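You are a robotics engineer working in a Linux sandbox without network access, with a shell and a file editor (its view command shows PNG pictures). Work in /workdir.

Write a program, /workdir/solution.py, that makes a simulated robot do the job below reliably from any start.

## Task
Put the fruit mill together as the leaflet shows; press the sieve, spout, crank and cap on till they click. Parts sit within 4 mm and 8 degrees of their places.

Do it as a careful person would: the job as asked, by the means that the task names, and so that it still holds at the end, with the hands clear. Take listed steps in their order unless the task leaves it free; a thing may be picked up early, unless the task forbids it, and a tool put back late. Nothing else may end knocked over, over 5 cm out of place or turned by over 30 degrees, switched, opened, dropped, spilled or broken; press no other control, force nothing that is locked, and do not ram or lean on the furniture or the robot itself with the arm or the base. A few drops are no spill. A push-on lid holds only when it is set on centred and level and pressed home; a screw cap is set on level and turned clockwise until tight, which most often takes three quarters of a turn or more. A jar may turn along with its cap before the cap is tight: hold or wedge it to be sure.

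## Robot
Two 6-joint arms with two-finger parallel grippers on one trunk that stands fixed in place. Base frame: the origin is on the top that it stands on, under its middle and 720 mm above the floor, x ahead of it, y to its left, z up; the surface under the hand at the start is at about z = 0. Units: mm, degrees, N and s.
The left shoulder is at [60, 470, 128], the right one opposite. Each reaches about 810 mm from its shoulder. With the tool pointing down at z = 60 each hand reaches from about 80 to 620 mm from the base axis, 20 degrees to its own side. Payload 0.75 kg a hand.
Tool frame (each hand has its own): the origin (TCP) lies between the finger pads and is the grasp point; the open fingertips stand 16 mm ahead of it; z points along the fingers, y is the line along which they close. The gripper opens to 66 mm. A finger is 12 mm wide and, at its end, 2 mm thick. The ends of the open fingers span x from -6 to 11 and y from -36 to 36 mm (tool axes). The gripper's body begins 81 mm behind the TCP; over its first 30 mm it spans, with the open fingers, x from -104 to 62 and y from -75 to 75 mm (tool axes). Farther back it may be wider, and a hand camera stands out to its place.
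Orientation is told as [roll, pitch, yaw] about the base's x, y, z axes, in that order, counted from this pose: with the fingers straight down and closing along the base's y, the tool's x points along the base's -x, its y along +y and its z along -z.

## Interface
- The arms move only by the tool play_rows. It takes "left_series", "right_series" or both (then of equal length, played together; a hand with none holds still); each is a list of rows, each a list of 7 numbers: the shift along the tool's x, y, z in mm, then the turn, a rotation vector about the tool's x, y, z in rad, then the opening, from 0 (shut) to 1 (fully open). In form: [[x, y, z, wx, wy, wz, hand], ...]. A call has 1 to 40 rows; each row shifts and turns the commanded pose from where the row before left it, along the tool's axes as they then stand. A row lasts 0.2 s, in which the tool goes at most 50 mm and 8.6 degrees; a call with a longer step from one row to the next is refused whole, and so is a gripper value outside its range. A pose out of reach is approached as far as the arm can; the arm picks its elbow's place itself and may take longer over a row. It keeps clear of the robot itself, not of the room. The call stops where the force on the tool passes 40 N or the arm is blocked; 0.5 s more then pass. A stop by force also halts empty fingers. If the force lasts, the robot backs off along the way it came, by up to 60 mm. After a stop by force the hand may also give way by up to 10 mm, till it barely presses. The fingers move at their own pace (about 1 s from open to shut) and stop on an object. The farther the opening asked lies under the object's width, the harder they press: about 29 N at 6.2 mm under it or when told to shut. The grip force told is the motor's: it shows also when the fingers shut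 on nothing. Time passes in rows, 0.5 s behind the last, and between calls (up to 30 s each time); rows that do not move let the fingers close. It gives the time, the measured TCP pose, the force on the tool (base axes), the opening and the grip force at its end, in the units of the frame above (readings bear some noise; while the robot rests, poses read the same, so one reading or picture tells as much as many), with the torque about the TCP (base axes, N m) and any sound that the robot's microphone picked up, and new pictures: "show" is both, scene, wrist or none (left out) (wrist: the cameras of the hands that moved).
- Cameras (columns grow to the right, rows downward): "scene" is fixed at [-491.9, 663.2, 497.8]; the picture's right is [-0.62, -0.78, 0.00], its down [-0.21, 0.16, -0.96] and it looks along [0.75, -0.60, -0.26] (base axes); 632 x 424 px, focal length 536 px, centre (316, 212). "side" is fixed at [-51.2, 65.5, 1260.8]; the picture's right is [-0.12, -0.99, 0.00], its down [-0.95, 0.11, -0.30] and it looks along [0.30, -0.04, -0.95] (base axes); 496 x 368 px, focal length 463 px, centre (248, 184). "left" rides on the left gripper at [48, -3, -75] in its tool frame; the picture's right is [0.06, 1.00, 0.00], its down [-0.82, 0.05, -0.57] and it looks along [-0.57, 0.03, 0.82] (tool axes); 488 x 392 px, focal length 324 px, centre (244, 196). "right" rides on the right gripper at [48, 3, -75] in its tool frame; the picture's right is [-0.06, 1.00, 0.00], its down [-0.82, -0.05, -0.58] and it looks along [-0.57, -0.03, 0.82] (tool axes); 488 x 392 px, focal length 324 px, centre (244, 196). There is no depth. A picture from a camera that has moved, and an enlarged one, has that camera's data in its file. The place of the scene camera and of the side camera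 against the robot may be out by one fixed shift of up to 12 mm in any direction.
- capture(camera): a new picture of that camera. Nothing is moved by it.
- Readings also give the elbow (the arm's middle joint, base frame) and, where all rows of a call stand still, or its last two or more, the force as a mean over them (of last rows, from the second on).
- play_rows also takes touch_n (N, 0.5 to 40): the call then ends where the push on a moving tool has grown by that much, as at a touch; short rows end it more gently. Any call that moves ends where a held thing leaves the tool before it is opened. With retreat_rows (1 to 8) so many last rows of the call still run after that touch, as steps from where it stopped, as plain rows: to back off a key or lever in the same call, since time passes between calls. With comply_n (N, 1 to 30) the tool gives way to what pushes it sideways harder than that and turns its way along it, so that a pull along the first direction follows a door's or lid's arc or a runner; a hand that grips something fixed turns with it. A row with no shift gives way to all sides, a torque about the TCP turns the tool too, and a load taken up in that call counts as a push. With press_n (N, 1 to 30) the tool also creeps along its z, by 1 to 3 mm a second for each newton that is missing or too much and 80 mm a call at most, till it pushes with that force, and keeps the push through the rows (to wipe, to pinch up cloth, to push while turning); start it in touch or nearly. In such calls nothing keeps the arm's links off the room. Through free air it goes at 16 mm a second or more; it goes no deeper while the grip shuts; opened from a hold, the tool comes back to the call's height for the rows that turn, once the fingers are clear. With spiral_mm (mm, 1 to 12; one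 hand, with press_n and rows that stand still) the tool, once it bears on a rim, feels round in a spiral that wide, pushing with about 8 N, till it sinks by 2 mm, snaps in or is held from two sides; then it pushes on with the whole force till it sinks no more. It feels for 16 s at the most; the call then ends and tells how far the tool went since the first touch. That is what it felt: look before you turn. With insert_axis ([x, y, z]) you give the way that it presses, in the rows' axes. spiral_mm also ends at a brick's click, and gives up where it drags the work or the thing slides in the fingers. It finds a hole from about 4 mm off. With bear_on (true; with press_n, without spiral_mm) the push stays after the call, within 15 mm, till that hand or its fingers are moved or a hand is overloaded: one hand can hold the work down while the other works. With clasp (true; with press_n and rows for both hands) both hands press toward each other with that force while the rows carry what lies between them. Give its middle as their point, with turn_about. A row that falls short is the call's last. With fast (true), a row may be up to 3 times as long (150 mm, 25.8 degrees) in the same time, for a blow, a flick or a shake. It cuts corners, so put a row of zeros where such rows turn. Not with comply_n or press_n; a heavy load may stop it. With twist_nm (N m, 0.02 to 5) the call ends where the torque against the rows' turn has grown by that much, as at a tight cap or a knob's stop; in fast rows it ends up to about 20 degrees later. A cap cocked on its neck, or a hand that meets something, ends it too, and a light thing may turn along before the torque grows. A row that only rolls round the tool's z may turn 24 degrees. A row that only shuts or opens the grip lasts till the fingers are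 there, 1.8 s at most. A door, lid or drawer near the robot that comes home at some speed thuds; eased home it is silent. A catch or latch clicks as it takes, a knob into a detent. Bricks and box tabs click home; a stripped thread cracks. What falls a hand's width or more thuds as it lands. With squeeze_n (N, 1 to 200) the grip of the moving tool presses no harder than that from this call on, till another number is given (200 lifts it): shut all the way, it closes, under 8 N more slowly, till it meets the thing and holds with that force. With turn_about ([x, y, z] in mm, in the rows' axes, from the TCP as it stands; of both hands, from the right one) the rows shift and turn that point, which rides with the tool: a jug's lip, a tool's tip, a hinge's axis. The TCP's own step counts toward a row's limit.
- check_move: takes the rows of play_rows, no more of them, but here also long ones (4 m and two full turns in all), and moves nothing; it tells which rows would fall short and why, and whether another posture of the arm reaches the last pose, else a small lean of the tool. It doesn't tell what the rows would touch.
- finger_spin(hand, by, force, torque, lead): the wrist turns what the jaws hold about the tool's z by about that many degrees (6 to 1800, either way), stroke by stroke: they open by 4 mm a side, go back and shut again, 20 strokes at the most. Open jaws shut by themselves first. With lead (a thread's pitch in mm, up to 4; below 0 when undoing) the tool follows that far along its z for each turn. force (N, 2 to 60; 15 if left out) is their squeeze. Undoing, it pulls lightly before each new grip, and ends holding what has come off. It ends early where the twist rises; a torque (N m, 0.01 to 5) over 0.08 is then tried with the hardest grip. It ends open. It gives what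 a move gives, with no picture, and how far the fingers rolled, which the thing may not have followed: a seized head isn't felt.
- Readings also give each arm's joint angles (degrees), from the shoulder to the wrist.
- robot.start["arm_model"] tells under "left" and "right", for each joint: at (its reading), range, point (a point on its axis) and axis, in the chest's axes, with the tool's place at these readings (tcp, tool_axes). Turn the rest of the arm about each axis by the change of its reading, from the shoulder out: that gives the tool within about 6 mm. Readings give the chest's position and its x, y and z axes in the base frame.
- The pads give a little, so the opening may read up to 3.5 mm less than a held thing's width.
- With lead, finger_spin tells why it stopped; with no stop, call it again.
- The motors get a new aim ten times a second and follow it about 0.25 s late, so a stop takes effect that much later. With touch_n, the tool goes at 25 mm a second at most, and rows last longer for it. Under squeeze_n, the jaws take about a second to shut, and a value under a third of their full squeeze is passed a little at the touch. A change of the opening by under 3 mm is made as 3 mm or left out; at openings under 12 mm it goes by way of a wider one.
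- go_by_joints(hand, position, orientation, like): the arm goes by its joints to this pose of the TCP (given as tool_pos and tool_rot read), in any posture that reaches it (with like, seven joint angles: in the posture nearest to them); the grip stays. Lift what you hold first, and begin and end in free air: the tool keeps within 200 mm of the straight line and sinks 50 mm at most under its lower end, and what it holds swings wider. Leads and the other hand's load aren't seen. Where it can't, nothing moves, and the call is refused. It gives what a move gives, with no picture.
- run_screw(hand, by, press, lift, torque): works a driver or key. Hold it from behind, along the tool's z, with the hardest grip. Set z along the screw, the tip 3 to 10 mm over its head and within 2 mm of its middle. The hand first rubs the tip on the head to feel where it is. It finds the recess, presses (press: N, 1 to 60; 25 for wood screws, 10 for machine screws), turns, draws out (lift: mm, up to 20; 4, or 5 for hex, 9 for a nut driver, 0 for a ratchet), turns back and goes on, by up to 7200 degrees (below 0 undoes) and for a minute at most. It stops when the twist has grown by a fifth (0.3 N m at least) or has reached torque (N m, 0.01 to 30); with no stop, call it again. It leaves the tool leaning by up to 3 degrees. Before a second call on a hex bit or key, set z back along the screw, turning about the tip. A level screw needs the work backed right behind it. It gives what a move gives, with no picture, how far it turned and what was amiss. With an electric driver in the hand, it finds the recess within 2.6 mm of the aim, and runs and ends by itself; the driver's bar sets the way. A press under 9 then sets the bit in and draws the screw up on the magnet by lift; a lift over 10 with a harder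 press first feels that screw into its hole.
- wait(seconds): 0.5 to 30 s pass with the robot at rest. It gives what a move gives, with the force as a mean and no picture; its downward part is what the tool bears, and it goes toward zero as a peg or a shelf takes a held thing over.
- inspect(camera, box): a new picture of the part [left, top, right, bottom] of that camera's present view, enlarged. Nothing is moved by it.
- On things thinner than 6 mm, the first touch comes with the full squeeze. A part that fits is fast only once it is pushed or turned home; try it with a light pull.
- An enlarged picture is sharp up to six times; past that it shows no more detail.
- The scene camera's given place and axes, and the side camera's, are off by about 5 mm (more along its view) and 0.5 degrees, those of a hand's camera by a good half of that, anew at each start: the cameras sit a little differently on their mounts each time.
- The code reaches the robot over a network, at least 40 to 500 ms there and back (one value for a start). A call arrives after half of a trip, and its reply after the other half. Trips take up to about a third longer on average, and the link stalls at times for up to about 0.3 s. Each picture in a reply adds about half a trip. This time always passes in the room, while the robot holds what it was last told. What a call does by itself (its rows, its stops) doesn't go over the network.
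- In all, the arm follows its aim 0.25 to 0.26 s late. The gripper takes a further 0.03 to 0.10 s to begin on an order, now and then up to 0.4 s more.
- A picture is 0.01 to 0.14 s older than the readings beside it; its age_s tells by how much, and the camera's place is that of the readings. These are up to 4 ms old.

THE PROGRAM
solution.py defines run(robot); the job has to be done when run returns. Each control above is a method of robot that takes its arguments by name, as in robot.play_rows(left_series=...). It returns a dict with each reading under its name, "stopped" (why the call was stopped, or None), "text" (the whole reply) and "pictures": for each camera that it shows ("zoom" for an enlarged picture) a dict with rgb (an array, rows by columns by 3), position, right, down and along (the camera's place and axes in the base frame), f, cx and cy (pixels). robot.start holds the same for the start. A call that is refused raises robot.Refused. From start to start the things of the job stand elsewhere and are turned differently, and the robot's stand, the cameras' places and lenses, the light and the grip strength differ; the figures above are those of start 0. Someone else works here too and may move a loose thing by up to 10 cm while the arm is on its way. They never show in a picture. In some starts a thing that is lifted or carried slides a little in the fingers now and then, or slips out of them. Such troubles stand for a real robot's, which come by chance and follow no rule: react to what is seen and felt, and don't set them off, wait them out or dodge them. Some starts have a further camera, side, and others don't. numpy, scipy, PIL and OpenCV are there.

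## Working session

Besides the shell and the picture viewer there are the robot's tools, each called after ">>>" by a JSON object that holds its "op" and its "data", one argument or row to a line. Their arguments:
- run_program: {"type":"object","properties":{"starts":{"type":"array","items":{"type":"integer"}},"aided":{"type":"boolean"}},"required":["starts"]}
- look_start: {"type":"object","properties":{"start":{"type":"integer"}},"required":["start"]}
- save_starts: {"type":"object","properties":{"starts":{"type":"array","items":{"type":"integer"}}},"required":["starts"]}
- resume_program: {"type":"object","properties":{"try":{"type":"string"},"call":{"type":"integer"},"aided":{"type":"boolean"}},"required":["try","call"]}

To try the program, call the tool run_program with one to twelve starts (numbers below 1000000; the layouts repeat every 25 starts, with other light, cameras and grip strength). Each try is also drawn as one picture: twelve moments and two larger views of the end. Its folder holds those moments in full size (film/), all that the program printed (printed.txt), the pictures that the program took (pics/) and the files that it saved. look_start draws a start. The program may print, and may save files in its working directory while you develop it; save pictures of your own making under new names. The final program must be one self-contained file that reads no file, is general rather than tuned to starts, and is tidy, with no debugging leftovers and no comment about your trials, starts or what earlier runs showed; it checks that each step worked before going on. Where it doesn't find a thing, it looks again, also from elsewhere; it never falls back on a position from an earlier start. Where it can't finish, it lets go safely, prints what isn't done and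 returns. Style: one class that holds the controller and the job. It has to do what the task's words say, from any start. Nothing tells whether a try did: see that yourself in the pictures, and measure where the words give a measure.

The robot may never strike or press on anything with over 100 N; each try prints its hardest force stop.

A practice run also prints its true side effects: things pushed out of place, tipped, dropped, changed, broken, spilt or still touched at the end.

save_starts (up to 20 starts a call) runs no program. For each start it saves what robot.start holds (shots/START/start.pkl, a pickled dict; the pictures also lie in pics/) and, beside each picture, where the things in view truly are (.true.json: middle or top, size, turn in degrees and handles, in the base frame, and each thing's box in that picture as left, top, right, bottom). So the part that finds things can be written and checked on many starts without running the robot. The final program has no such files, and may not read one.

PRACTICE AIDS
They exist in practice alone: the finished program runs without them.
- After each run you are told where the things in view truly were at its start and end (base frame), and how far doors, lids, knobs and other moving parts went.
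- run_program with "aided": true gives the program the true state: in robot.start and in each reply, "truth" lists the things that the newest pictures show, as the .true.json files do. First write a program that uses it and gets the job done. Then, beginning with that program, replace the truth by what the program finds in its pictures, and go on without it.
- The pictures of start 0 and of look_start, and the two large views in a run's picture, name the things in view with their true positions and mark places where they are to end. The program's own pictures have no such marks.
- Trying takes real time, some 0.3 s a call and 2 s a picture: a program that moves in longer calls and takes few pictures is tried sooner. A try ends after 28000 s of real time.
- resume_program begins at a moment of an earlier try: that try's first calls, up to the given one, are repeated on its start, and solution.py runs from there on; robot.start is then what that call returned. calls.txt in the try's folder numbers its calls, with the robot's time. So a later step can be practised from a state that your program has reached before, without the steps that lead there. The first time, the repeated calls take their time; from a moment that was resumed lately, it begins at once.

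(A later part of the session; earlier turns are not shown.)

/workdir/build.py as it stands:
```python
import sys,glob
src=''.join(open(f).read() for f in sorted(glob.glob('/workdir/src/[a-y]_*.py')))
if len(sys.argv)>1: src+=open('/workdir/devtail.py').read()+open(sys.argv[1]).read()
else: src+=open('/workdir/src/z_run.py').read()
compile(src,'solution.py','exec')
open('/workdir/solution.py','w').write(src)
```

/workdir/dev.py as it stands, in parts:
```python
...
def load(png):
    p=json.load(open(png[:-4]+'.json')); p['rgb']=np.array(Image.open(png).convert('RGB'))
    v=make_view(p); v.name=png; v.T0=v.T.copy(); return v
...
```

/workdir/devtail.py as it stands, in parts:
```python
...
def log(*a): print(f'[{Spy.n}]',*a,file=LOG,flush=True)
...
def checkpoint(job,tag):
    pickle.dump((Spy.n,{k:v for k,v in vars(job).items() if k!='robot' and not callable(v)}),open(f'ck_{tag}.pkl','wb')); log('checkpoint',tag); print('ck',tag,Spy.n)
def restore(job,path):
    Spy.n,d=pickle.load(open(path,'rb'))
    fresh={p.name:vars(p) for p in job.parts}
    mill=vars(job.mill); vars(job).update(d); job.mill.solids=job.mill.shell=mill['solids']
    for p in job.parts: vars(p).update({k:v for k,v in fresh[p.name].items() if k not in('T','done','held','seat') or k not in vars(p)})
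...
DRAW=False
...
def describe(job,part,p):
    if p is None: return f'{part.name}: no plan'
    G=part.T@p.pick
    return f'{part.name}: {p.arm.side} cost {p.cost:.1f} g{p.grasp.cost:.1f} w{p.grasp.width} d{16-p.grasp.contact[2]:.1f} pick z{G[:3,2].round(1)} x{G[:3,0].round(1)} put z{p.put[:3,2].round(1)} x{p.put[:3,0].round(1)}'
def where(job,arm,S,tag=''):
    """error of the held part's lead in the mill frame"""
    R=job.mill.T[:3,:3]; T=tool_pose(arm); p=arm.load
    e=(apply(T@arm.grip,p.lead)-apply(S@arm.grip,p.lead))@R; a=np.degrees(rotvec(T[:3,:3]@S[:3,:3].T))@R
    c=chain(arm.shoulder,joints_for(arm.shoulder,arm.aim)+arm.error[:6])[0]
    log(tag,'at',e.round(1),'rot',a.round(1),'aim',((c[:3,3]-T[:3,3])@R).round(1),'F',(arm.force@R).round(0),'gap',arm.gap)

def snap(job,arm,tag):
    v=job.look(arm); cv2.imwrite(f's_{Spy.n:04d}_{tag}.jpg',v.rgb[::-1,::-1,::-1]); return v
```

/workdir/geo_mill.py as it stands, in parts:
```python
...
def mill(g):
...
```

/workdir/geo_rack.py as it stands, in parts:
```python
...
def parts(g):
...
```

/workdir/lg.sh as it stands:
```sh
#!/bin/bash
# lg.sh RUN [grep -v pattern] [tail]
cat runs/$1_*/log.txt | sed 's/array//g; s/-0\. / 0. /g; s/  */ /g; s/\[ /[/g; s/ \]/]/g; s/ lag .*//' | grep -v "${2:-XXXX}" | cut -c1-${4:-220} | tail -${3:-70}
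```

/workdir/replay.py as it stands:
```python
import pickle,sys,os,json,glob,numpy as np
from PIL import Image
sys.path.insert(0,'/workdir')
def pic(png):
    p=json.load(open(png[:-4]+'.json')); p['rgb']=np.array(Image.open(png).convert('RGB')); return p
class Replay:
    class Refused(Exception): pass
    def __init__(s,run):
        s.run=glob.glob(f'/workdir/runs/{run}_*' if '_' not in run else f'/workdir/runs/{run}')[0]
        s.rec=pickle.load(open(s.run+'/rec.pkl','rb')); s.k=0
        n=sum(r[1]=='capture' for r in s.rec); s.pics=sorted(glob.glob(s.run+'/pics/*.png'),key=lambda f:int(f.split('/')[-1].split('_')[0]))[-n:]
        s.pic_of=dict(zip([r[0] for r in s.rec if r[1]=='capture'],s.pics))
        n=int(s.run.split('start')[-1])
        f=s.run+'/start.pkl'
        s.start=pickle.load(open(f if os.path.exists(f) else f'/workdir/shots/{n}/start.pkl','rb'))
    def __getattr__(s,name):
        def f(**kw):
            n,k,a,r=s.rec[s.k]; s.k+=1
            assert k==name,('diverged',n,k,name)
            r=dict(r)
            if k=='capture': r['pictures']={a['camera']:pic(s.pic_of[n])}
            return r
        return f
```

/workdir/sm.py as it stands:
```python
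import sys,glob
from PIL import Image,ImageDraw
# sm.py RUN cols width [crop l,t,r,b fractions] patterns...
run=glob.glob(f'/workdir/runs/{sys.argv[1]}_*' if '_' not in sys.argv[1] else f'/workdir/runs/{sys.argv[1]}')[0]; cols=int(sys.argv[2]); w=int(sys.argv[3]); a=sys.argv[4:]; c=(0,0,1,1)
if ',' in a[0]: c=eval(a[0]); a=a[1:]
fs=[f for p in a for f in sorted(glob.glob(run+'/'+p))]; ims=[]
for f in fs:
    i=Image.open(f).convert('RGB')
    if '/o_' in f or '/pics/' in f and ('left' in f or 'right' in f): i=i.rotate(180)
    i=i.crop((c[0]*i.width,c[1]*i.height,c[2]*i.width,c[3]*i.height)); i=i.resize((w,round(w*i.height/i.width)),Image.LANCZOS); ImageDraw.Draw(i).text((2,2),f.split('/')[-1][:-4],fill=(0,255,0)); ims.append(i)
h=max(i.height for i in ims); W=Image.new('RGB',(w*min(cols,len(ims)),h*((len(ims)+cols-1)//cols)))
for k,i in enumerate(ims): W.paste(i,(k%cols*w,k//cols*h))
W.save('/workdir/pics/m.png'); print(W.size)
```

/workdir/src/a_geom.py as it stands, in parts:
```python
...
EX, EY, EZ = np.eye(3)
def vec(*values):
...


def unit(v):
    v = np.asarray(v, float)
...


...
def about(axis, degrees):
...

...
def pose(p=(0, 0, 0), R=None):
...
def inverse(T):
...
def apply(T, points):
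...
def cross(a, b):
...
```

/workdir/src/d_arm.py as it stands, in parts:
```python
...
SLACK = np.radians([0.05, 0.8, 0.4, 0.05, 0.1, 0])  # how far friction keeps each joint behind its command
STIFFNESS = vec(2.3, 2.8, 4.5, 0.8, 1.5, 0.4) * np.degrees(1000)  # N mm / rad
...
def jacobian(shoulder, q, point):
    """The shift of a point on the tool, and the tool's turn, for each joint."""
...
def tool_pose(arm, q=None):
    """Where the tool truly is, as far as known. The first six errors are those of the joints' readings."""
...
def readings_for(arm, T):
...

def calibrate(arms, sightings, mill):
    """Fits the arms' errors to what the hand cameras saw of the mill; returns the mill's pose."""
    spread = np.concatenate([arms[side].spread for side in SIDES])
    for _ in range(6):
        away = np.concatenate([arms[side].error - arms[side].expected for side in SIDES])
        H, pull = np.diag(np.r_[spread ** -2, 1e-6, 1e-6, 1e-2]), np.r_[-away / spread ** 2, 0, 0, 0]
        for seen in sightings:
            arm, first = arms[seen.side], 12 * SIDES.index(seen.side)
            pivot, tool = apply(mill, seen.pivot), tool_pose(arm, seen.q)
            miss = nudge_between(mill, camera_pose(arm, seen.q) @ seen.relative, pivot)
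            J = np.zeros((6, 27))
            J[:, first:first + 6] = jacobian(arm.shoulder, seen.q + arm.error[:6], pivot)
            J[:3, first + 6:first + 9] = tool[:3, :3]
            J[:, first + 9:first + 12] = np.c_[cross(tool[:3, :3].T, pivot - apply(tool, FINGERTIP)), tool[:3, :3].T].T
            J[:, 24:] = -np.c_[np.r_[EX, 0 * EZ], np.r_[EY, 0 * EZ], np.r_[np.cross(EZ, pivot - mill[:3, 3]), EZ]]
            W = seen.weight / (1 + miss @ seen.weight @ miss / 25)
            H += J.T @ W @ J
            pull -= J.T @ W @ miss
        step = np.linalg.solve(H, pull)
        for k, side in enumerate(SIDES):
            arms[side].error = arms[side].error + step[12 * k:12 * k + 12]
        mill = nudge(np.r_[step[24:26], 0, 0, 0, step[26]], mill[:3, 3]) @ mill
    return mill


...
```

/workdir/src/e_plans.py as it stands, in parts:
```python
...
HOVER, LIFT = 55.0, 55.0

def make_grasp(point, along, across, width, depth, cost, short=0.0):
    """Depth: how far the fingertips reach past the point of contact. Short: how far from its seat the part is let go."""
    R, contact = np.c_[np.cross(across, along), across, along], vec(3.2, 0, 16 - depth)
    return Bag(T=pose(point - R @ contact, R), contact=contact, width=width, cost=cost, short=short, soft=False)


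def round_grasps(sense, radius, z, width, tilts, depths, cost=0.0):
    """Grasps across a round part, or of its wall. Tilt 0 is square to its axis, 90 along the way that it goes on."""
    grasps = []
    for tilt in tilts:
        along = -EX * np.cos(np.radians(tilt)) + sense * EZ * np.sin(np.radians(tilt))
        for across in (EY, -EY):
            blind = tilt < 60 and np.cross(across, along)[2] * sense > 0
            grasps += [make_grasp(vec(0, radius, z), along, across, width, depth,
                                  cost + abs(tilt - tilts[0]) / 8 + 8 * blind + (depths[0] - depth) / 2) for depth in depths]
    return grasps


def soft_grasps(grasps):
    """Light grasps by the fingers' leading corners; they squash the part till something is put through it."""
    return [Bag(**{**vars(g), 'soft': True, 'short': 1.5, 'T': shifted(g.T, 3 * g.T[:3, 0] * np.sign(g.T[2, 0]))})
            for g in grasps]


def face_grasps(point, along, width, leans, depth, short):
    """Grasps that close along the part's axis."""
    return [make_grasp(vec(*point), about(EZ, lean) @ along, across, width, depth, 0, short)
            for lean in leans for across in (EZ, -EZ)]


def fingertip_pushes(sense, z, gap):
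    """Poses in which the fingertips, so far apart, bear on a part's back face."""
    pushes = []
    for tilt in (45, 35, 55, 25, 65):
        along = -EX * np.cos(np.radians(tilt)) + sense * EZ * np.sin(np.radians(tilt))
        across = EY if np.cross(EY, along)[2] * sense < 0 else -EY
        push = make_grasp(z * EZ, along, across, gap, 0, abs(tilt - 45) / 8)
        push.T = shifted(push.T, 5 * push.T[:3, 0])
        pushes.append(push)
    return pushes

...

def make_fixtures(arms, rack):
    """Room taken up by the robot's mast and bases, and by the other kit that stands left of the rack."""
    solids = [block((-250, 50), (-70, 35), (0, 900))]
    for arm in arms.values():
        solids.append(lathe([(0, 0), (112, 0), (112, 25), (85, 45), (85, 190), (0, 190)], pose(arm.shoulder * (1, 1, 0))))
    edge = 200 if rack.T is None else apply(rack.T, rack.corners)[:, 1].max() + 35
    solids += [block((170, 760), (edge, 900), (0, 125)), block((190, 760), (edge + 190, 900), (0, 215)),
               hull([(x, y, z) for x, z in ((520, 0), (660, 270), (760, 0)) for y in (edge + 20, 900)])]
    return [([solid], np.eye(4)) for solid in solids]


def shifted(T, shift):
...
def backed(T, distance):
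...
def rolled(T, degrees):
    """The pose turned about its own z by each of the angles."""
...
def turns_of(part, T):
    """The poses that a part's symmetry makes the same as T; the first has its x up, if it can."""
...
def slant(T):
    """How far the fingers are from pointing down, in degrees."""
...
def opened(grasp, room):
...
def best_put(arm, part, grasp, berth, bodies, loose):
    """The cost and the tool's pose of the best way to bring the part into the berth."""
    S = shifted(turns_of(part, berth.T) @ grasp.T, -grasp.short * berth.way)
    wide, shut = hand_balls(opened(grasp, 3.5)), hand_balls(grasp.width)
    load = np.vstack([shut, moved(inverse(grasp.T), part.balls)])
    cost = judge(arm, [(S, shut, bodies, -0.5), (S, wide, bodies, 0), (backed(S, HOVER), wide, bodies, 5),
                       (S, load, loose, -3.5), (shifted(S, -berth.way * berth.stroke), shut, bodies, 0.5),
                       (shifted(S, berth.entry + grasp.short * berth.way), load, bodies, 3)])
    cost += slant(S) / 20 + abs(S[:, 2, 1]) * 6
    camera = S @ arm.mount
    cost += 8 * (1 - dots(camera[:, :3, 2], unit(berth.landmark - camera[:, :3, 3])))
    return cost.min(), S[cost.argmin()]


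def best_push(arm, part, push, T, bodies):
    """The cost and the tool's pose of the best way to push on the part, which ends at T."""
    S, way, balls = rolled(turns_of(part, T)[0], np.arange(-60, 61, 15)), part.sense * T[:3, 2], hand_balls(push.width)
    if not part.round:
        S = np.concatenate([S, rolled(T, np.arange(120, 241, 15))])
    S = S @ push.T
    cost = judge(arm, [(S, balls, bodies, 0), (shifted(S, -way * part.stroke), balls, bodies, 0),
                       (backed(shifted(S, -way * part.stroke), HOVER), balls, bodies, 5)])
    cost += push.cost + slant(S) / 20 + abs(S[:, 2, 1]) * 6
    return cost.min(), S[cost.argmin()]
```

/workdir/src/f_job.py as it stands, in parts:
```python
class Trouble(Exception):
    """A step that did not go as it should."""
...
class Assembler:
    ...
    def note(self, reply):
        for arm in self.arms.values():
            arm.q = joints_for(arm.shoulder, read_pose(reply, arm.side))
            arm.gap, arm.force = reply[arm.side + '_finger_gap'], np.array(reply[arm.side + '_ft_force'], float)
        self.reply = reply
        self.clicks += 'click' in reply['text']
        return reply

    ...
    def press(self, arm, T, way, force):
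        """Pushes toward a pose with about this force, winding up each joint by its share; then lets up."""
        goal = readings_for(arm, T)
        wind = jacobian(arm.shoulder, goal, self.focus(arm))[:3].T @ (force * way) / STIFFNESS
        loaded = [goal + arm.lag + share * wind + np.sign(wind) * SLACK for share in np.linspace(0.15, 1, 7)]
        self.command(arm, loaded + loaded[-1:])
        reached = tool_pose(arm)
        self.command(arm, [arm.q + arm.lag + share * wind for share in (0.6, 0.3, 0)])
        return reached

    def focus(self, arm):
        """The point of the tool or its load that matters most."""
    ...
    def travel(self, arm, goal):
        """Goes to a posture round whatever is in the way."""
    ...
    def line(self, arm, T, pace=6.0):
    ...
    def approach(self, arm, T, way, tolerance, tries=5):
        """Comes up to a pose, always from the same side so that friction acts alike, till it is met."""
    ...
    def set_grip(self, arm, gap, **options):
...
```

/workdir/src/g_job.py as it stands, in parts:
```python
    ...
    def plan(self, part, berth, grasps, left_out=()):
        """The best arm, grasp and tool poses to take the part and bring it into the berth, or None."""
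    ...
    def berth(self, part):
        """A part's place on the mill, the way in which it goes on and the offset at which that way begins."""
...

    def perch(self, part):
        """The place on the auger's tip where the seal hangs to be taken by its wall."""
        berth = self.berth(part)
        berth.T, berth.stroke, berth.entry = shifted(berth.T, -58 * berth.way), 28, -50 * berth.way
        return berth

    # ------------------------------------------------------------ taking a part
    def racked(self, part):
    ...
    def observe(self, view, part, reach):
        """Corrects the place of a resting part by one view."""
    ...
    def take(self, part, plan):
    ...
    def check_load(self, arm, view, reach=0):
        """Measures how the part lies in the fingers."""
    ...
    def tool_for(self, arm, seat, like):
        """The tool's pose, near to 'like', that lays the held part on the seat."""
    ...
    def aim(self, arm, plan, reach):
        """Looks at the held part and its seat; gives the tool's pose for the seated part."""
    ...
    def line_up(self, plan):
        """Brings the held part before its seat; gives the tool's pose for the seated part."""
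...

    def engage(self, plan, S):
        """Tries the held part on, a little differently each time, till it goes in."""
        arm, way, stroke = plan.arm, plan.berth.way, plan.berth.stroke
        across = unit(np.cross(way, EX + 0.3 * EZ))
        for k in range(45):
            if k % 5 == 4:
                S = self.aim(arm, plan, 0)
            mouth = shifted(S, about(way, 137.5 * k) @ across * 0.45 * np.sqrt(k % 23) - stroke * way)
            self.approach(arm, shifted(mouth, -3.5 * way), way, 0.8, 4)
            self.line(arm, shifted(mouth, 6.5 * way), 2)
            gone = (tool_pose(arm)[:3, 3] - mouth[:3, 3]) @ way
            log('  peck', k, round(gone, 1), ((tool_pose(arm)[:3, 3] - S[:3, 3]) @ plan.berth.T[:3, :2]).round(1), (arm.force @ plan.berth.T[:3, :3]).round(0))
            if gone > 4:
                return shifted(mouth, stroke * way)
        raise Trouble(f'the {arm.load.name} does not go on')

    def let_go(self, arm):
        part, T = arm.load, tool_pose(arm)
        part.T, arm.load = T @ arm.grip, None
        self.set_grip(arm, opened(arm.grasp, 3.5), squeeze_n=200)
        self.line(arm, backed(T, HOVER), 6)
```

```bash
cd /workdir && cat t22.py; python3 - <<'E'
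import pickle,json,glob
L=pickle.load(open('/workdir/layouts.pkl','rb'))
print(type(L),len(L)); x=L[15]; 
for k,v in x.items(): print(k,str(v)[:300].replace('\n',' '))
E
```

```text
import json,glob,numpy as np,pickle
L={}
for k in range(25):
    th={}
    for kk in (k,k+25):
        for f in glob.glob(f'shots/{kk}/pics/*.true.json'):
            for t in json.load(open(f))['things']:
                if t['centre'][1]<200: th[t['name']]=t
    L[k]=th
    s=lambda n:'%4.0f,%4.0f'%tuple(th[n]['centre'][:2])+('T' if th[n]['tilt']%90 or (n=='pusher' and th[n]['tilt']) else ' ') if n in th else '    ?     '
    print('%2d'%k,'|'.join(s(n) for n in('pulp bowl','peel cup','hopper','pusher','auger','crank cap','crank')),th['auger']['yaw'] if 'auger' in th else '')
pickle.dump(L,open('layouts.pkl','wb'))
<class 'dict'> 25
pulp bowl {'name': 'pulp bowl', 'centre': [113.0, -228.0, 24.0], 'size': [84.0, 82.0, 48.0], 'yaw': -69.0, 'tilt': 0, 'foot_top_z': [0.0, 48.0]}
peel cup {'name': 'peel cup', 'centre': [168.0, -103.0, 26.0], 'size': [52.0, 51.0, 52.0], 'yaw': -48.0, 'tilt': 0, 'foot_top_z': [0.0, 52.0]}
auger {'name': 'auger', 'centre': [236.0, 101.0, 40.0], 'size': [32.0, 32.0, 188.0], 'yaw': -95.0, 'tilt': 90, 'foot_top_z': [24.0, 56.0], 'box': [188, 0, 370, 15]}
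mill seal {'name': 'mill seal', 'centre': [406.0, 176.0, 40.0], 'size': [54.0, 54.0, 6.0], 'yaw': -13.0, 'tilt': 90, 'foot_top_z': [13.0, 67.0], 'box': [303, 146, 321, 196]}
brass collar {'name': 'brass collar', 'centre': [391.0, 121.0, 40.0], 'size': [23.0, 23.0, 12.0], 'yaw': -124.0, 'tilt': 90, 'foot_top_z': [28.0, 52.0], 'box': [257, 146, 271, 168]}
hopper {'name': 'hopper', 'centre': [305.0, -310.0, 45.0], 'size': [92.0, 92.0, 74.0], 'yaw': 135.0, 'tilt': 0, 'foot_top_z': [8.0, 82.0]}
pusher {'name': 'pusher', 'centre': [487.0, -203.0, 16.0], 'size': [35.0, 35.0, 98.0], 'yaw': 101.0, 'tilt': 94, 'foot_top_z': [-11.0, 43.0]}
cone sieve {'name': 'cone sieve', 'centre': [316.0, 151.0, 40.0], 'size': [54.0, 54.0, 88.0], 'yaw': 89.0, 'tilt': 90, 'foot_top_z': [13.0, 67.0], 'box': [256, 60, 359, 121]}
peel spout {'name': 'peel spout', 'centre': [317.0, 50.0, 40.0], 'size': [31.0, 31.0, 36.0], 'yaw': 88.0, 'tilt': 90, 'foot_top_z': [25.0, 55.0], 'box': [177, 66, 218, 102]}
crank {'name': 'crank', 'centre': [444.0, 47.0, 41.0], 'size': [86.0, 21.0, 62.0], 'yaw': 0.0, 'tilt': 90, 'foot_top_z': [29.0, 52.0], 'box': [171, 159, 225, 225]}
crank cap {'name': 'crank cap', 'centre': [471.0, 131.0, 40.0], 'size': [21.0, 21.0, 18.0], 'yaw': 94.0, 'tilt': 90, 'foot_top_z': [29.0, 51.0], 'box': [258, 206, 274, 224]}
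drying rack {'name': 'drying rack', 'centre': [364.0, 101.0, 17.0], 'size': [210.0, 305.0, 34.0], 'yaw': -90.0, 'tilt': 0, 'foot_top_z': [0.0, 34.0], 'box': [141, 0, 366, 228]}
```

```bash
cd /workdir && python3 - <<'E'
import pickle,json,glob,numpy as np
for f in ('mill_cal.pkl','rack_cal.pkl','all_cal3.pkl'):
    x=pickle.load(open(f,'rb')); print(f,type(x),len(x),str(x)[:300].replace('\n',' '))
d=json.load(open('shots/15/pics/000_scene.true.json')) if glob.glob('shots/15/pics/000_scene.true.json') else None
print(d.keys(),[t['name'] for t in d['things']]); print({k:str(v)[:600] for k,v in d.items() if k!='things'})
E
ls runs | tr '\n' ' '; ls runs/*/ck_survey.pkl
```

```text
mill_cal.pkl <class 'tuple'> 2 ({'bx0': np.float64(-48.20892492555042), 'bx1': 204, 'bw': np.float64(56.36415308281387), 'bh': 8, 'px': np.float64(33.029934717498485), 'py': np.float64(40.27159911363322), 'ph': np.float64(13.871180974291475), 'sx': np.float64(24.254374926806722), 'sy': np.float64(31.338847550321088), 'sr': np.flo
rack_cal.pkl <class 'tuple'> 2 ({'kx': 105, 'ky': 152.5, 'kh': 8, 'a_x': np.float64(-46.173390113967095), 'a_y': np.float64(-127.24702485374057), 'a_z': np.float64(40.85934254846827), 'a_s': np.float64(-48.761838516947776), 'a_sr': np.float64(4.948103341247847), 'a_dr': np.float64(16.469876531532215), 'a_d': np.float64(3.60133617
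all_cal3.pkl <class 'tuple'> 2 ({'kx': np.float64(105.0001799976716), 'ky': np.float64(152.44566633577188), 'kh': np.float64(7.324463170650351), 'a_x': np.float64(-46.056085377607126), 'a_y': -127.5, 'a_z': 40, 'a_s': np.float64(-49.189354107268095), 'a_sr': np.float64(4.923970954409712), 'a_dr': np.float64(16.700393678977196), '
dict_keys(['time_s', 'things']) ['pulp bowl', 'peel cup', 'auger', 'mill seal', 'brass collar', 'hopper', 'pusher', 'cone sieve', 'peel spout', 'crank', 'crank cap', 'spindle', 'drying rack', 'wing nut', 'wing nut', 'washer']
{'time_s': '0.0'}
003_start2 004_start13 004_start16 004_start3 005_start2 006_start2 007_start4 007_start6 008_start4 009_start4 010_start4 011_start25 011_start26 011_start27 011_start28 011_start29 011_start30 011_start31 011_start32 011_start33 011_start34 011_start35 011_start36 012_start4 013_start4 014_start7 015_start4 016_start4 017_start4 018_start4 019_start4 020_start4 021_start4 022_start4 023_start4 024_start4 025_start4 026_start4 027_start4 028_start4 029_start4 runs/016_start4/ck_survey.pkl
runs/017_start4/ck_survey.pkl
```

```bash
cd /workdir && cp -r src src_v1 && cat x3.py | head -60 && python3 - <<'E'
import re
s=open('src/e_plans.py').read()
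a=s.index('def make_grasp'); b=s.index('def make_fixtures')
s=s[:a]+'''def make_grasp(point, along, across, width, depth, cost, short=0.0):
    """Depth: how far the fingertips reach past the point of contact. Short: how far from its seat the part is let go."""
    R, contact = np.c_[np.cross(across, along), across, along], vec(3.2, 0, 16 - depth)
    return Bag(T=pose(point - R @ contact, R), contact=contact, width=width, cost=cost, short=short, soft=False)


def round_grasps(sense, radius, z, width, tilts, depths, cost=0.0):
    """Grasps across a round part, or of its wall. Tilt 0 is square to its axis, 90 along the way that it goes on."""
    grasps = []
    for tilt in tilts:
        along = -EX * np.cos(np.radians(tilt)) + sense * EZ * np.sin(np.radians(tilt))
        for across in (EY, -EY):
            blind = tilt < 60 and np.cross(across, along)[2] * sense > 0
            grasps += [make_grasp(vec(0, radius, z), along, across, width, depth,
                                  cost + abs(tilt - tilts[0]) / 8 + 8 * blind + (depths[0] - depth) / 2) for depth in depths]
    return grasps


def soft_grasps(grasps):
    """Light grasps by the fingers' leading corners; they squash the part till something is put through it."""
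    return [Bag(**{**vars(g), 'soft': True, 'T': shifted(g.T, 3 * g.T[:3, 0] * np.sign(g.T[2, 0]))}) for g in grasps]


def turned_grasps(grasps, angles):
    """The grasps turned about the part's axis by each of the angles, the first being best."""
    return [Bag(**{**vars(g), 'T': pose(R=about(EZ, a)) @ g.T, 'cost': g.cost + abs(a - angles[0]) / 30})
            for g in grasps for a in angles]


def face_grasps(point, along, width, leans, depth, short):
    """Grasps that close along the part's axis."""
    return [make_grasp(vec(*point), about(EZ, lean) @ along, across, width, depth, 4 * (np.cross(across, along)[0] > 0), short)
            for lean in leans for across in (EZ, -EZ)]


def make_methods():
    """For each part: the sense along its z in which it goes on, how far, onto what, how it is carried and pushed home."""
    def method(sense, stroke, base, grasps, holds=None, clicks=False, run=None, aside=0):
        return Bag(sense=sense, stroke=stroke, base=base, grasps=grasps, holds=holds or grasps, clicks=clicks,
                   run=run or stroke + 25, aside=aside, clicked=False)

    slants, steep = (30, 40, 20, 50, 10), (90, 70, 110, 50, 130)
    return dict(
        bowl=method(-1, 4, 'mill', round_grasps(-1, 40.1, 39.5, 3.2, steep, [9]), run=20, aside=28),
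        cup=method(-1, 4, 'mill', round_grasps(-1, 0, 40, 49.8, (90, 70, 50, 30), [8])
                   + round_grasps(-1, 23.6, 42, 3.2, steep, [9], 3)),
        auger=method(-1, 118.7, 'mill', round_grasps(-1, 0, 82, 29, slants, [8])),
        seal=method(-1, 17.1, 'mill', soft_grasps(round_grasps(-1, 0, 3, 55.6, slants, [4])),
                    face_grasps((26, 0, 3), -EX, 5.9, [0], 2, 9), run=105),
        sieve=method(-1, 10.8, 'mill', round_grasps(-1, 0, 25, 39.8, slants, [8, 5]), clicks=True, run=100),
        spout=method(-1, 12.4, 'sieve', round_grasps(-1, 0, 12, 31.2, slants, [6, 4]), clicks=True),
        collar=method(1, 38.5, 'auger', round_grasps(1, 0, 5, 23.4, slants, [5, 2.5, 1.5])),
        crank=method(1, 26.3, 'auger', face_grasps((28, 0, 4), EY, 6, (0, -15, 15, -30, 30), 5, 4),
                     turned_grasps(round_grasps(1, 0, 6, 22, slants, [5, 2.5]), (180, 160, 200, 140, 220)), True),
        cap=method(1, 12.2, 'auger', round_grasps(1, 0, 8, 21.2, slants, [5, 2.5, 1.5]), clicks=True),
        hopper=method(-1, 20.4, 'mill', round_grasps(-1, 45.4, 67, 3.6, steep, [7.5])),
        pusher=method(-1, 63, 'hopper', round_grasps(-1, 0, 88, 24.6, (90, 70, 50, 30), [6])))


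'''+s[b:]
s=s[:s.index('\n\ndef best_push')]
s=s.replace('''    S = shifted(turns_of(part, berth.T) @ grasp.T, -grasp.short * berth.way)
''','''    swings = np.arange(-90, 91, 15) if part.name == 'crank' and grasp.short else np.zeros(1)
    seats = rolled(berth.T, swings) if len(swings) > 1 else turns_of(part, berth.T)
    S = shifted(seats @ grasp.T, -grasp.short * berth.way)
''').replace('''    cost += slant(S) / 20 + abs(S[:, 2, 1]) * 6
    camera''','''    cost += slant(S) / 20 + abs(S[:, 2, 1]) * 6 + abs(swings) / 15
    camera''')
open('src/e_plans.py','w').write(s)
s=open('src/f_job.py').read()
s=s.replace("self.clicks += 'click' in reply['text']","self.clicks += 'snap' in reply['text'].partition('heard')[2].partition('\\n')[0]")
s=s.replace('''        wind = jacobian(arm.shoulder, goal, self.focus(arm))[:3].T @ (force * way) / STIFFNESS
        loaded = [goal + arm.lag + share * wind + np.sign(wind) * SLACK for share in np.linspace(0.15, 1, 7)]
''','''        wind = jacobian(arm.shoulder, goal, self.focus(arm))[:3].T @ (force * way) / STIFFNESS
        slack = np.clip((readings_for(arm, shifted(T, way)) - goal) / np.radians(0.05), -1, 1) * SLACK
        loaded = [goal + arm.lag + share * wind + slack for share in np.linspace(0.15, 1, 7)]
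''')
open('src/f_job.py','w').write(s)
E
cat > x10.py <<'E'
def main(job): pass
E
python3 build.py x10.py && python3 t25.py crank
```

```text
def main(job):
    global DRAW
    job.survey(); checkpoint(job,'survey'); DRAW=True
    for part in job.parts[:2]:
        b=job.berth(part); seat=b.T; p=job.plan(part,b); log(describe(job,part,p)); arm=p.arm
        job.take(part,p)
        S,way=job.line_up(part,p)
        job.line(arm,shifted(S,way*2),2); log('end',(tool_pose(arm)[:3,3]-S[:3,3]),arm.force)
        job.let_go(arm); part.done=True
        job.look(arm); log(part.name,part.T[:3,3],seat[:3,3])
        checkpoint(job,part.name)
    part=job.parts[2]
    b=job.berth(part); seat=b.T; p=job.plan(part,b); log(describe(job,part,p)); arm=p.arm
    job.take(part,p)
    S,way=job.line_up(part,p); job.S,job.way=S,way; job.look(arm)
    checkpoint(job,part.name)
bowl: right cost 1.3 g0.0 w3.2 d9.0 pick z[ 0.  0. -1.] x[-0.8 -0.6  0. ] put z[ 0.  0. -1.] x[ 0. -1.  0.] 0.1
cup: right cost 1.7 g0.0 w49.8 d8.0 pick z[ 0.  0. -1.] x[-0.2  1.   0. ] put z[ 0.  0. -1.] x[ 0. -1. -0.] 0.1
auger: right cost 3.3 g1.2 w29 d8.0 pick z[ 0.   0.3 -0.9] x[-0.1 -0.9 -0.3] put z[ 0.   0.3 -0.9] x[ 0.  -0.9 -0.3] 0.1
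seal: right cost 5.8 g0.0 w55.6 d4.0 pick z[ 0.   0.5 -0.9] x[-0.1 -0.9 -0.5] put z[ 0.   0.5 -0.9] x[ 0.  -0.9 -0.5] 0.1
sieve: right cost 3.1 g0.0 w39.8 d8.0 pick z[ 0.   0.5 -0.9] x[-0.1 -0.9 -0.5] put z[ 0.   0.5 -0.9] x[ 0.  -0.9 -0.5] 0.2
spout: right cost 3.3 g1.2 w31.2 d6.0 pick z[ 0.   0.3 -0.9] x[-0.1 -0.9 -0.3] put z[ 0.   0.3 -0.9] x[ 0.  -0.9 -0.3] 0.1
collar: left cost 10.4 g1.8 w23.4 d1.5 pick z[ 0.  -0.5 -0.9] x[ 0.1  0.9 -0.5] put z[ 0.3 -0.5 -0.8] x[ 0.2  0.9 -0.5] 0.2
crank: right cost 7.0 g0.0 w6 d5.0 pick z[ 0.  0. -1.] x[ 1.  -0.1  0. ] put z[ 0.5  0.  -0.9] x[ 0.9  0.   0.5] 0.1
     left [-99. -99. -99. -99. -99.] [392.5 -31.7  33.6   2.9] 34
     left [-99. -99. -99. -99. -99. -99.] [143.4 282.  187.4  38. ] 118
cap: left cost 11.5 g1.8 w21.2 d1.5 pick z[ 0.1 -0.5 -0.9] x[ 0.2  0.9 -0.5] put z[ 0.1 -0.5 -0.9] x[ 0.1  0.9 -0.5] 0.1
hopper: right cost 0.8 g0.0 w3.6 d7.5 pick z[ 0.  0. -1.] x[-0.2  1.   0. ] put z[ 0.  0. -1.] x[0.3 0.9 0. ] 0.1
pusher: right cost 0.7 g0.0 w24.6 d6.0 pick z[ 0.  0. -1.] x[-0.9  0.3  0. ] put z[ 0.  0. -1.] x[0. 1. 0.] 0.1
```

```bash
cd /workdir && python3 - <<'E'
s=open('src/g_job.py').read()
a=s.index('    def perch'); b=s.index('    # ------------------------------------------------------------ taking')
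s=s[:a]+s[b:]
a=s.index('    def engage')
s=s[:a]+'''    def engage(self, plan, S):
        """Tries the held part on, a little differently each time, till it goes in."""
        arm, way, stroke = plan.arm, plan.berth.way, plan.berth.stroke
        across, depth = unit(np.cross(way, EX + 0.3 * EZ)), min(6.5, stroke)
        for k in range(45):
            if k % 5 == 4:
                S = self.aim(arm, plan, 0)
            mouth = shifted(S, about(way, 137.5 * k) @ across * 0.45 * np.sqrt(k % 23) - stroke * way)
            self.approach(arm, shifted(mouth, -3.5 * way), way, 0.8, 4)
            self.line(arm, shifted(mouth, depth * way), 2)
            if (tool_pose(arm)[:3, 3] - mouth[:3, 3]) @ way > depth - 2.5:
                return shifted(mouth, stroke * way)
        raise Trouble(f'the {arm.load.name} does not go on')

    def seat(self, plan, S):
        """Slides the engaged part home and, if it is to click, presses harder and harder till it does."""
        arm, way, part, clicks = plan.arm, plan.berth.way, plan.arm.load, self.clicks
        pressed = part.clicks and not plan.grasp.short and drag(arm, S, way) < 10
        end = shifted(S, way * (-1.5 if part.clicks else 1.0) - way * plan.grasp.short)
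        if (end[:3, 3] - tool_pose(arm)[:3, 3]) @ way > 12:
            self.line(arm, shifted(end, -6 * way), 6)
        self.line(arm, end, 2)
        for force in (12, 16, 20, 24, 28) * int(pressed):
            if self.clicks == clicks:
                self.press(arm, S, way, force)
        part.clicked = self.clicks > clicks

    def let_go(self, arm):
        part, T = arm.load, tool_pose(arm)
        part.T, arm.load = T @ arm.grip, None
        self.set_grip(arm, opened(arm.grasp, 3.5), squeeze_n=200)
        self.line(arm, backed(T, HOVER), 6)
'''
open('src/g_job.py','w').write(s)
s=open('src/d_arm.py').read()
s=s.replace('''def calibrate(''','''def drag(arm, T, way):
    """The force that the joints' friction sets against a shift of the tool."""
    return abs(readings_for(arm, shifted(T, way)) - readings_for(arm, T)) @ (SLACK * STIFFNESS)


def calibrate(''')
open('src/d_arm.py','w').write(s)
E
cat > x10.py <<'E'
def fetch(job,part):
    b=job.berth(part); p=job.plan(part,b,part.grasps); log(describe(job,part,p)); arm=p.arm
    job.take(part,p); job.line(arm,shifted(tool_pose(arm),LIFT*EZ)); job.check_load(arm,snap(job,arm,'lifted'),12)
    job.travel(arm,readings_for(arm,shifted(job.tool_for(arm,b.T,p.put),b.entry)))
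    S=job.line_up(p); snap(job,arm,'lined'); S=job.engage(p,S); log('drag',drag(arm,S,b.way)); job.seat(p,S); where(job,arm,S,'seated'); snap(job,arm,'seated'); job.let_go(arm)
    v=snap(job,arm,'after'); return p,v
def main(job):
    global DRAW
    restore(job,'/workdir/runs/029_start4/ck_spout.pkl'); DRAW=True
    part=job.parts[6]; p,v=fetch(job,part); job.observe(v,part,10); log(apply(inverse(job.mill.T),part.T[:3,3])); part.done=True; checkpoint(job,'collar')
    part=job.parts[7]; p,v=fetch(job,part); checkpoint(job,'crank1')
E
python3 build.py x10.py
```

```text
(no output)
```

>>> {"op": "resume_program", "data": {
  "try": "029_start4",
  "call": 313
}}

```text
start 4: the program ran to its end; ended at 709 s after 66 calls; force stops 0; side effects: none; picture: runs/030_start4/film.png
truly, at the start (base frame, mm): pulp bowl middle [256.0, -447.0, 24.0], turned 40.0 degrees; peel cup middle [472.0, -374.0, 26.0], turned -40.0 degrees; auger middle [228.0, 12.0, 40.0], turned -100.0 degrees; mill seal middle [404.0, 73.0, 40.0], turned -17.0 degrees; brass collar middle [385.0, 19.0, 40.0], turned -129.0 degrees; hopper middle [206.0, -304.0, 37.0], turned -111.0 degrees; pusher middle [490.0, -277.0, 49.0], turned 127.0 degrees; cone sieve middle [312.0, 56.0, 40.0], turned 84.0 degrees; peel spout middle [304.0, -45.0, 40.0], turned 84.0 degrees; crank middle [431.0, -59.0, 41.0], turned -4.0 degrees; crank cap middle [465.0, 23.0, 40.0], turned 89.0 degrees; leaflet middle [634.0, 502.0, 133.0], turned -90.0 degrees; press handle middle [415.0, 312.0, 17.0], turned -90.0 degrees; hopper holder middle [425.0, -505.0, 11.0], turned -90.0 degrees; drain disc middle [330.0, 322.0, 13.0], turned -90.0 degrees; washer middle [245.0, 332.0, 19.0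], turned -90.0 degrees
truly, at the end (base frame, mm): pulp bowl middle [356.0, -266.0, 32.0], turned 93.0 degrees; peel cup middle [357.0, -343.0, 34.0], turned -50.0 degrees; auger middle [355.0, -206.0, 104.0], turned -89.0 degrees; mill seal middle [355.0, -217.0, 104.0], turned -95.0 degrees; brass collar middle [355.0, -144.0, 104.0], turned -179.0 degrees; hopper middle [206.0, -304.0, 37.0], turned -111.0 degrees; pusher middle [490.0, -277.0, 49.0], turned 127.0 degrees; cone sieve middle [355.0, -264.0, 105.0], turned 168.0 degrees; peel spout middle [355.0, -314.0, 105.0], turned 3.0 degrees; crank middle [355.0, -99.0, 69.0], turned 90.0 degrees; crank cap middle [465.0, 22.0, 40.0], turned -94.0 degrees; drying rack middle [356.0, 1.0, 17.0], turned -94.0 degrees; spindle middle [335.0, 207.0, 65.0], turned -90.0 degrees; washer middle [245.0, 332.0, 19.0], turned -90.0 degrees; leaflet middle [634.0, -210.0, 133.0], turned -90.0 degrees; drain disc middle [330.0, 322.0, 13.0], turned -90.0 degrees
ck collar 342
ck crank1 379
calls 379 real 49
```

```bash
cd /workdir && ./lg.sh 030 XXX 48 160; python3 sm.py 030 4 330 's_*'
```

```text
[313] collar: left cost 10.4 g1.8 w23.4 d1.5 pick z[0. -0.5 -0.9] x[0.1 0.9 -0.5] put z[0.3 -0.5 -0.8] x[0.2 0.9 -0.5]
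[314] grip 41.4 -> 41.0 0.0
[317] match rack 0.34 204 [0.7 3. 2.1] [-0.5 0. 0.4]
[317] match collar 0.41 113 [0. 0.5 0.5] [0.3 0. 0.1]
[319] approach 2.6/1.1 1.1/0.1
[320] match rack 0.39 154 [0.2 0.2 -0.5] [-0.2 0. 0.]
[320] match collar 0.45 114 [0. 0.4 0.5] [0.2 0. 0.1]
[323] approach 2.1/0.1 1.5/-0.0 0.5/0.5
[324] grip 0 -> 22.1 30.2
[326] match collar 0.41 93 [0. 0. 0.2] [-0.3 0. 0.]
[328] match collar 0.47 93 [0. -0.6 -0.4] [0.1 0. -0.3]
[328] match mill 0.4 494 [1.7 2.3 0.8] [-0.1 0. 0.2]
[328] match auger 0.3 65 [-0.2 0.2 -0.3] [0. 0. -0.]
[329] approach 0.4/-0.9
[330] match collar 0.48 93 [0. 0. 0.] [-0.2 0. 0.]
[330] match mill 0.4 518 [1.7 1.7 0.5] [0.1 0. 0.1]
[330] match auger 0.34 29 [-0.3 0. -0.2] [0. 0. -0.1]
[335] approach 0.7/1.0 0.4/-1.9 1.0/0.0 0.7/0.3
[336] drag 33.18150254652474
[338] seated at [-0.7 0.6 -0.4] rot [-0.1 0.1 0.] aim [4.4 -2. 6.9] F [-23. -11. -1.] gap 22.1
[340] grip 30.4 -> 30.1 0.1
[342] match collar 0.4 90 [-0.8 0.4 -1.] [0.2 0. 2.2]
[342] [-43.51 0.5 103.85]
[342] checkpoint collar
[342] crank: right cost 7.0 g0.0 w6 d5.0 pick z[0. 0. -1.] x[1. -0.1 0.] put z[0.5 0. -0.9] x[0.9 0. 0.5]
[343] grip 24 -> 24.1 0.0
[346] match rack 0.36 175 [-0.4 -2.6 -1.2] [0.1 -0.1 -0.3]
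[346] match crank 0.41 121 [0.1 -0.4 0.1] [-0.2 -1.2 0.1]
[353] approach 2.7/-5.7 0.9/4.1 0.9/2.4 1.4/-1.1 1.6/3.2 1.7/-2.0 0.5/-1.1
[354] match rack 0.4 123 [-0.4 -0.5 -0.6] [0.1 0.1 0.]
[354] match crank 0.42 123 [0.1 0.2 0.1] [0. 0.1 -0.1]
[362] approach 1.2/2.8 0.7/-3.4 0.3/-1.0 0.3/1.7 1.0/1.4 0.8/0.6 1.2/-2.5 1.2/-0.3
[363] grip 0 -> 4.9 29.6
[365] match crank 0.45 88 [-2. 0.3 -1.3] [0.4 -0.8 -0.2]
[367] match crank 0.44 87 [0. 0.1 0.] [0.3 -0.2 0.1]
[367] match mill 0.43 114 [1.4 -0.6 0.9] [-0.3 -0.1 0.]
[367] match auger 0.36 36 [-0.3 0.5 -0.2] [0. 0. -0.2]
[368] approach 0.1/0.6
[369] match crank 0.39 88 [0. 0.1 0.1] [0. -0.2 0.]
[369] match mill 0.4 123 [1.5 -0.9 0.5] [-0.1 0. 0.]
[369] match auger 0.31 32 [-0.3 0.7 -0.1] [0. 0. -0.2]
[372] approach 0.7/-0.6 0.1/0.3
[373] drag 12.962701641066422
[375] seated at [-6.5 -1.5 0.1] rot [-0.1 -0.1 0.3] aim [0. -3. 13.5] F [-10. 5. -2.] gap 4.9
[377] grip 13.0 -> 12.9 0.1
[379] checkpoint crank1
(1320, 530)
```

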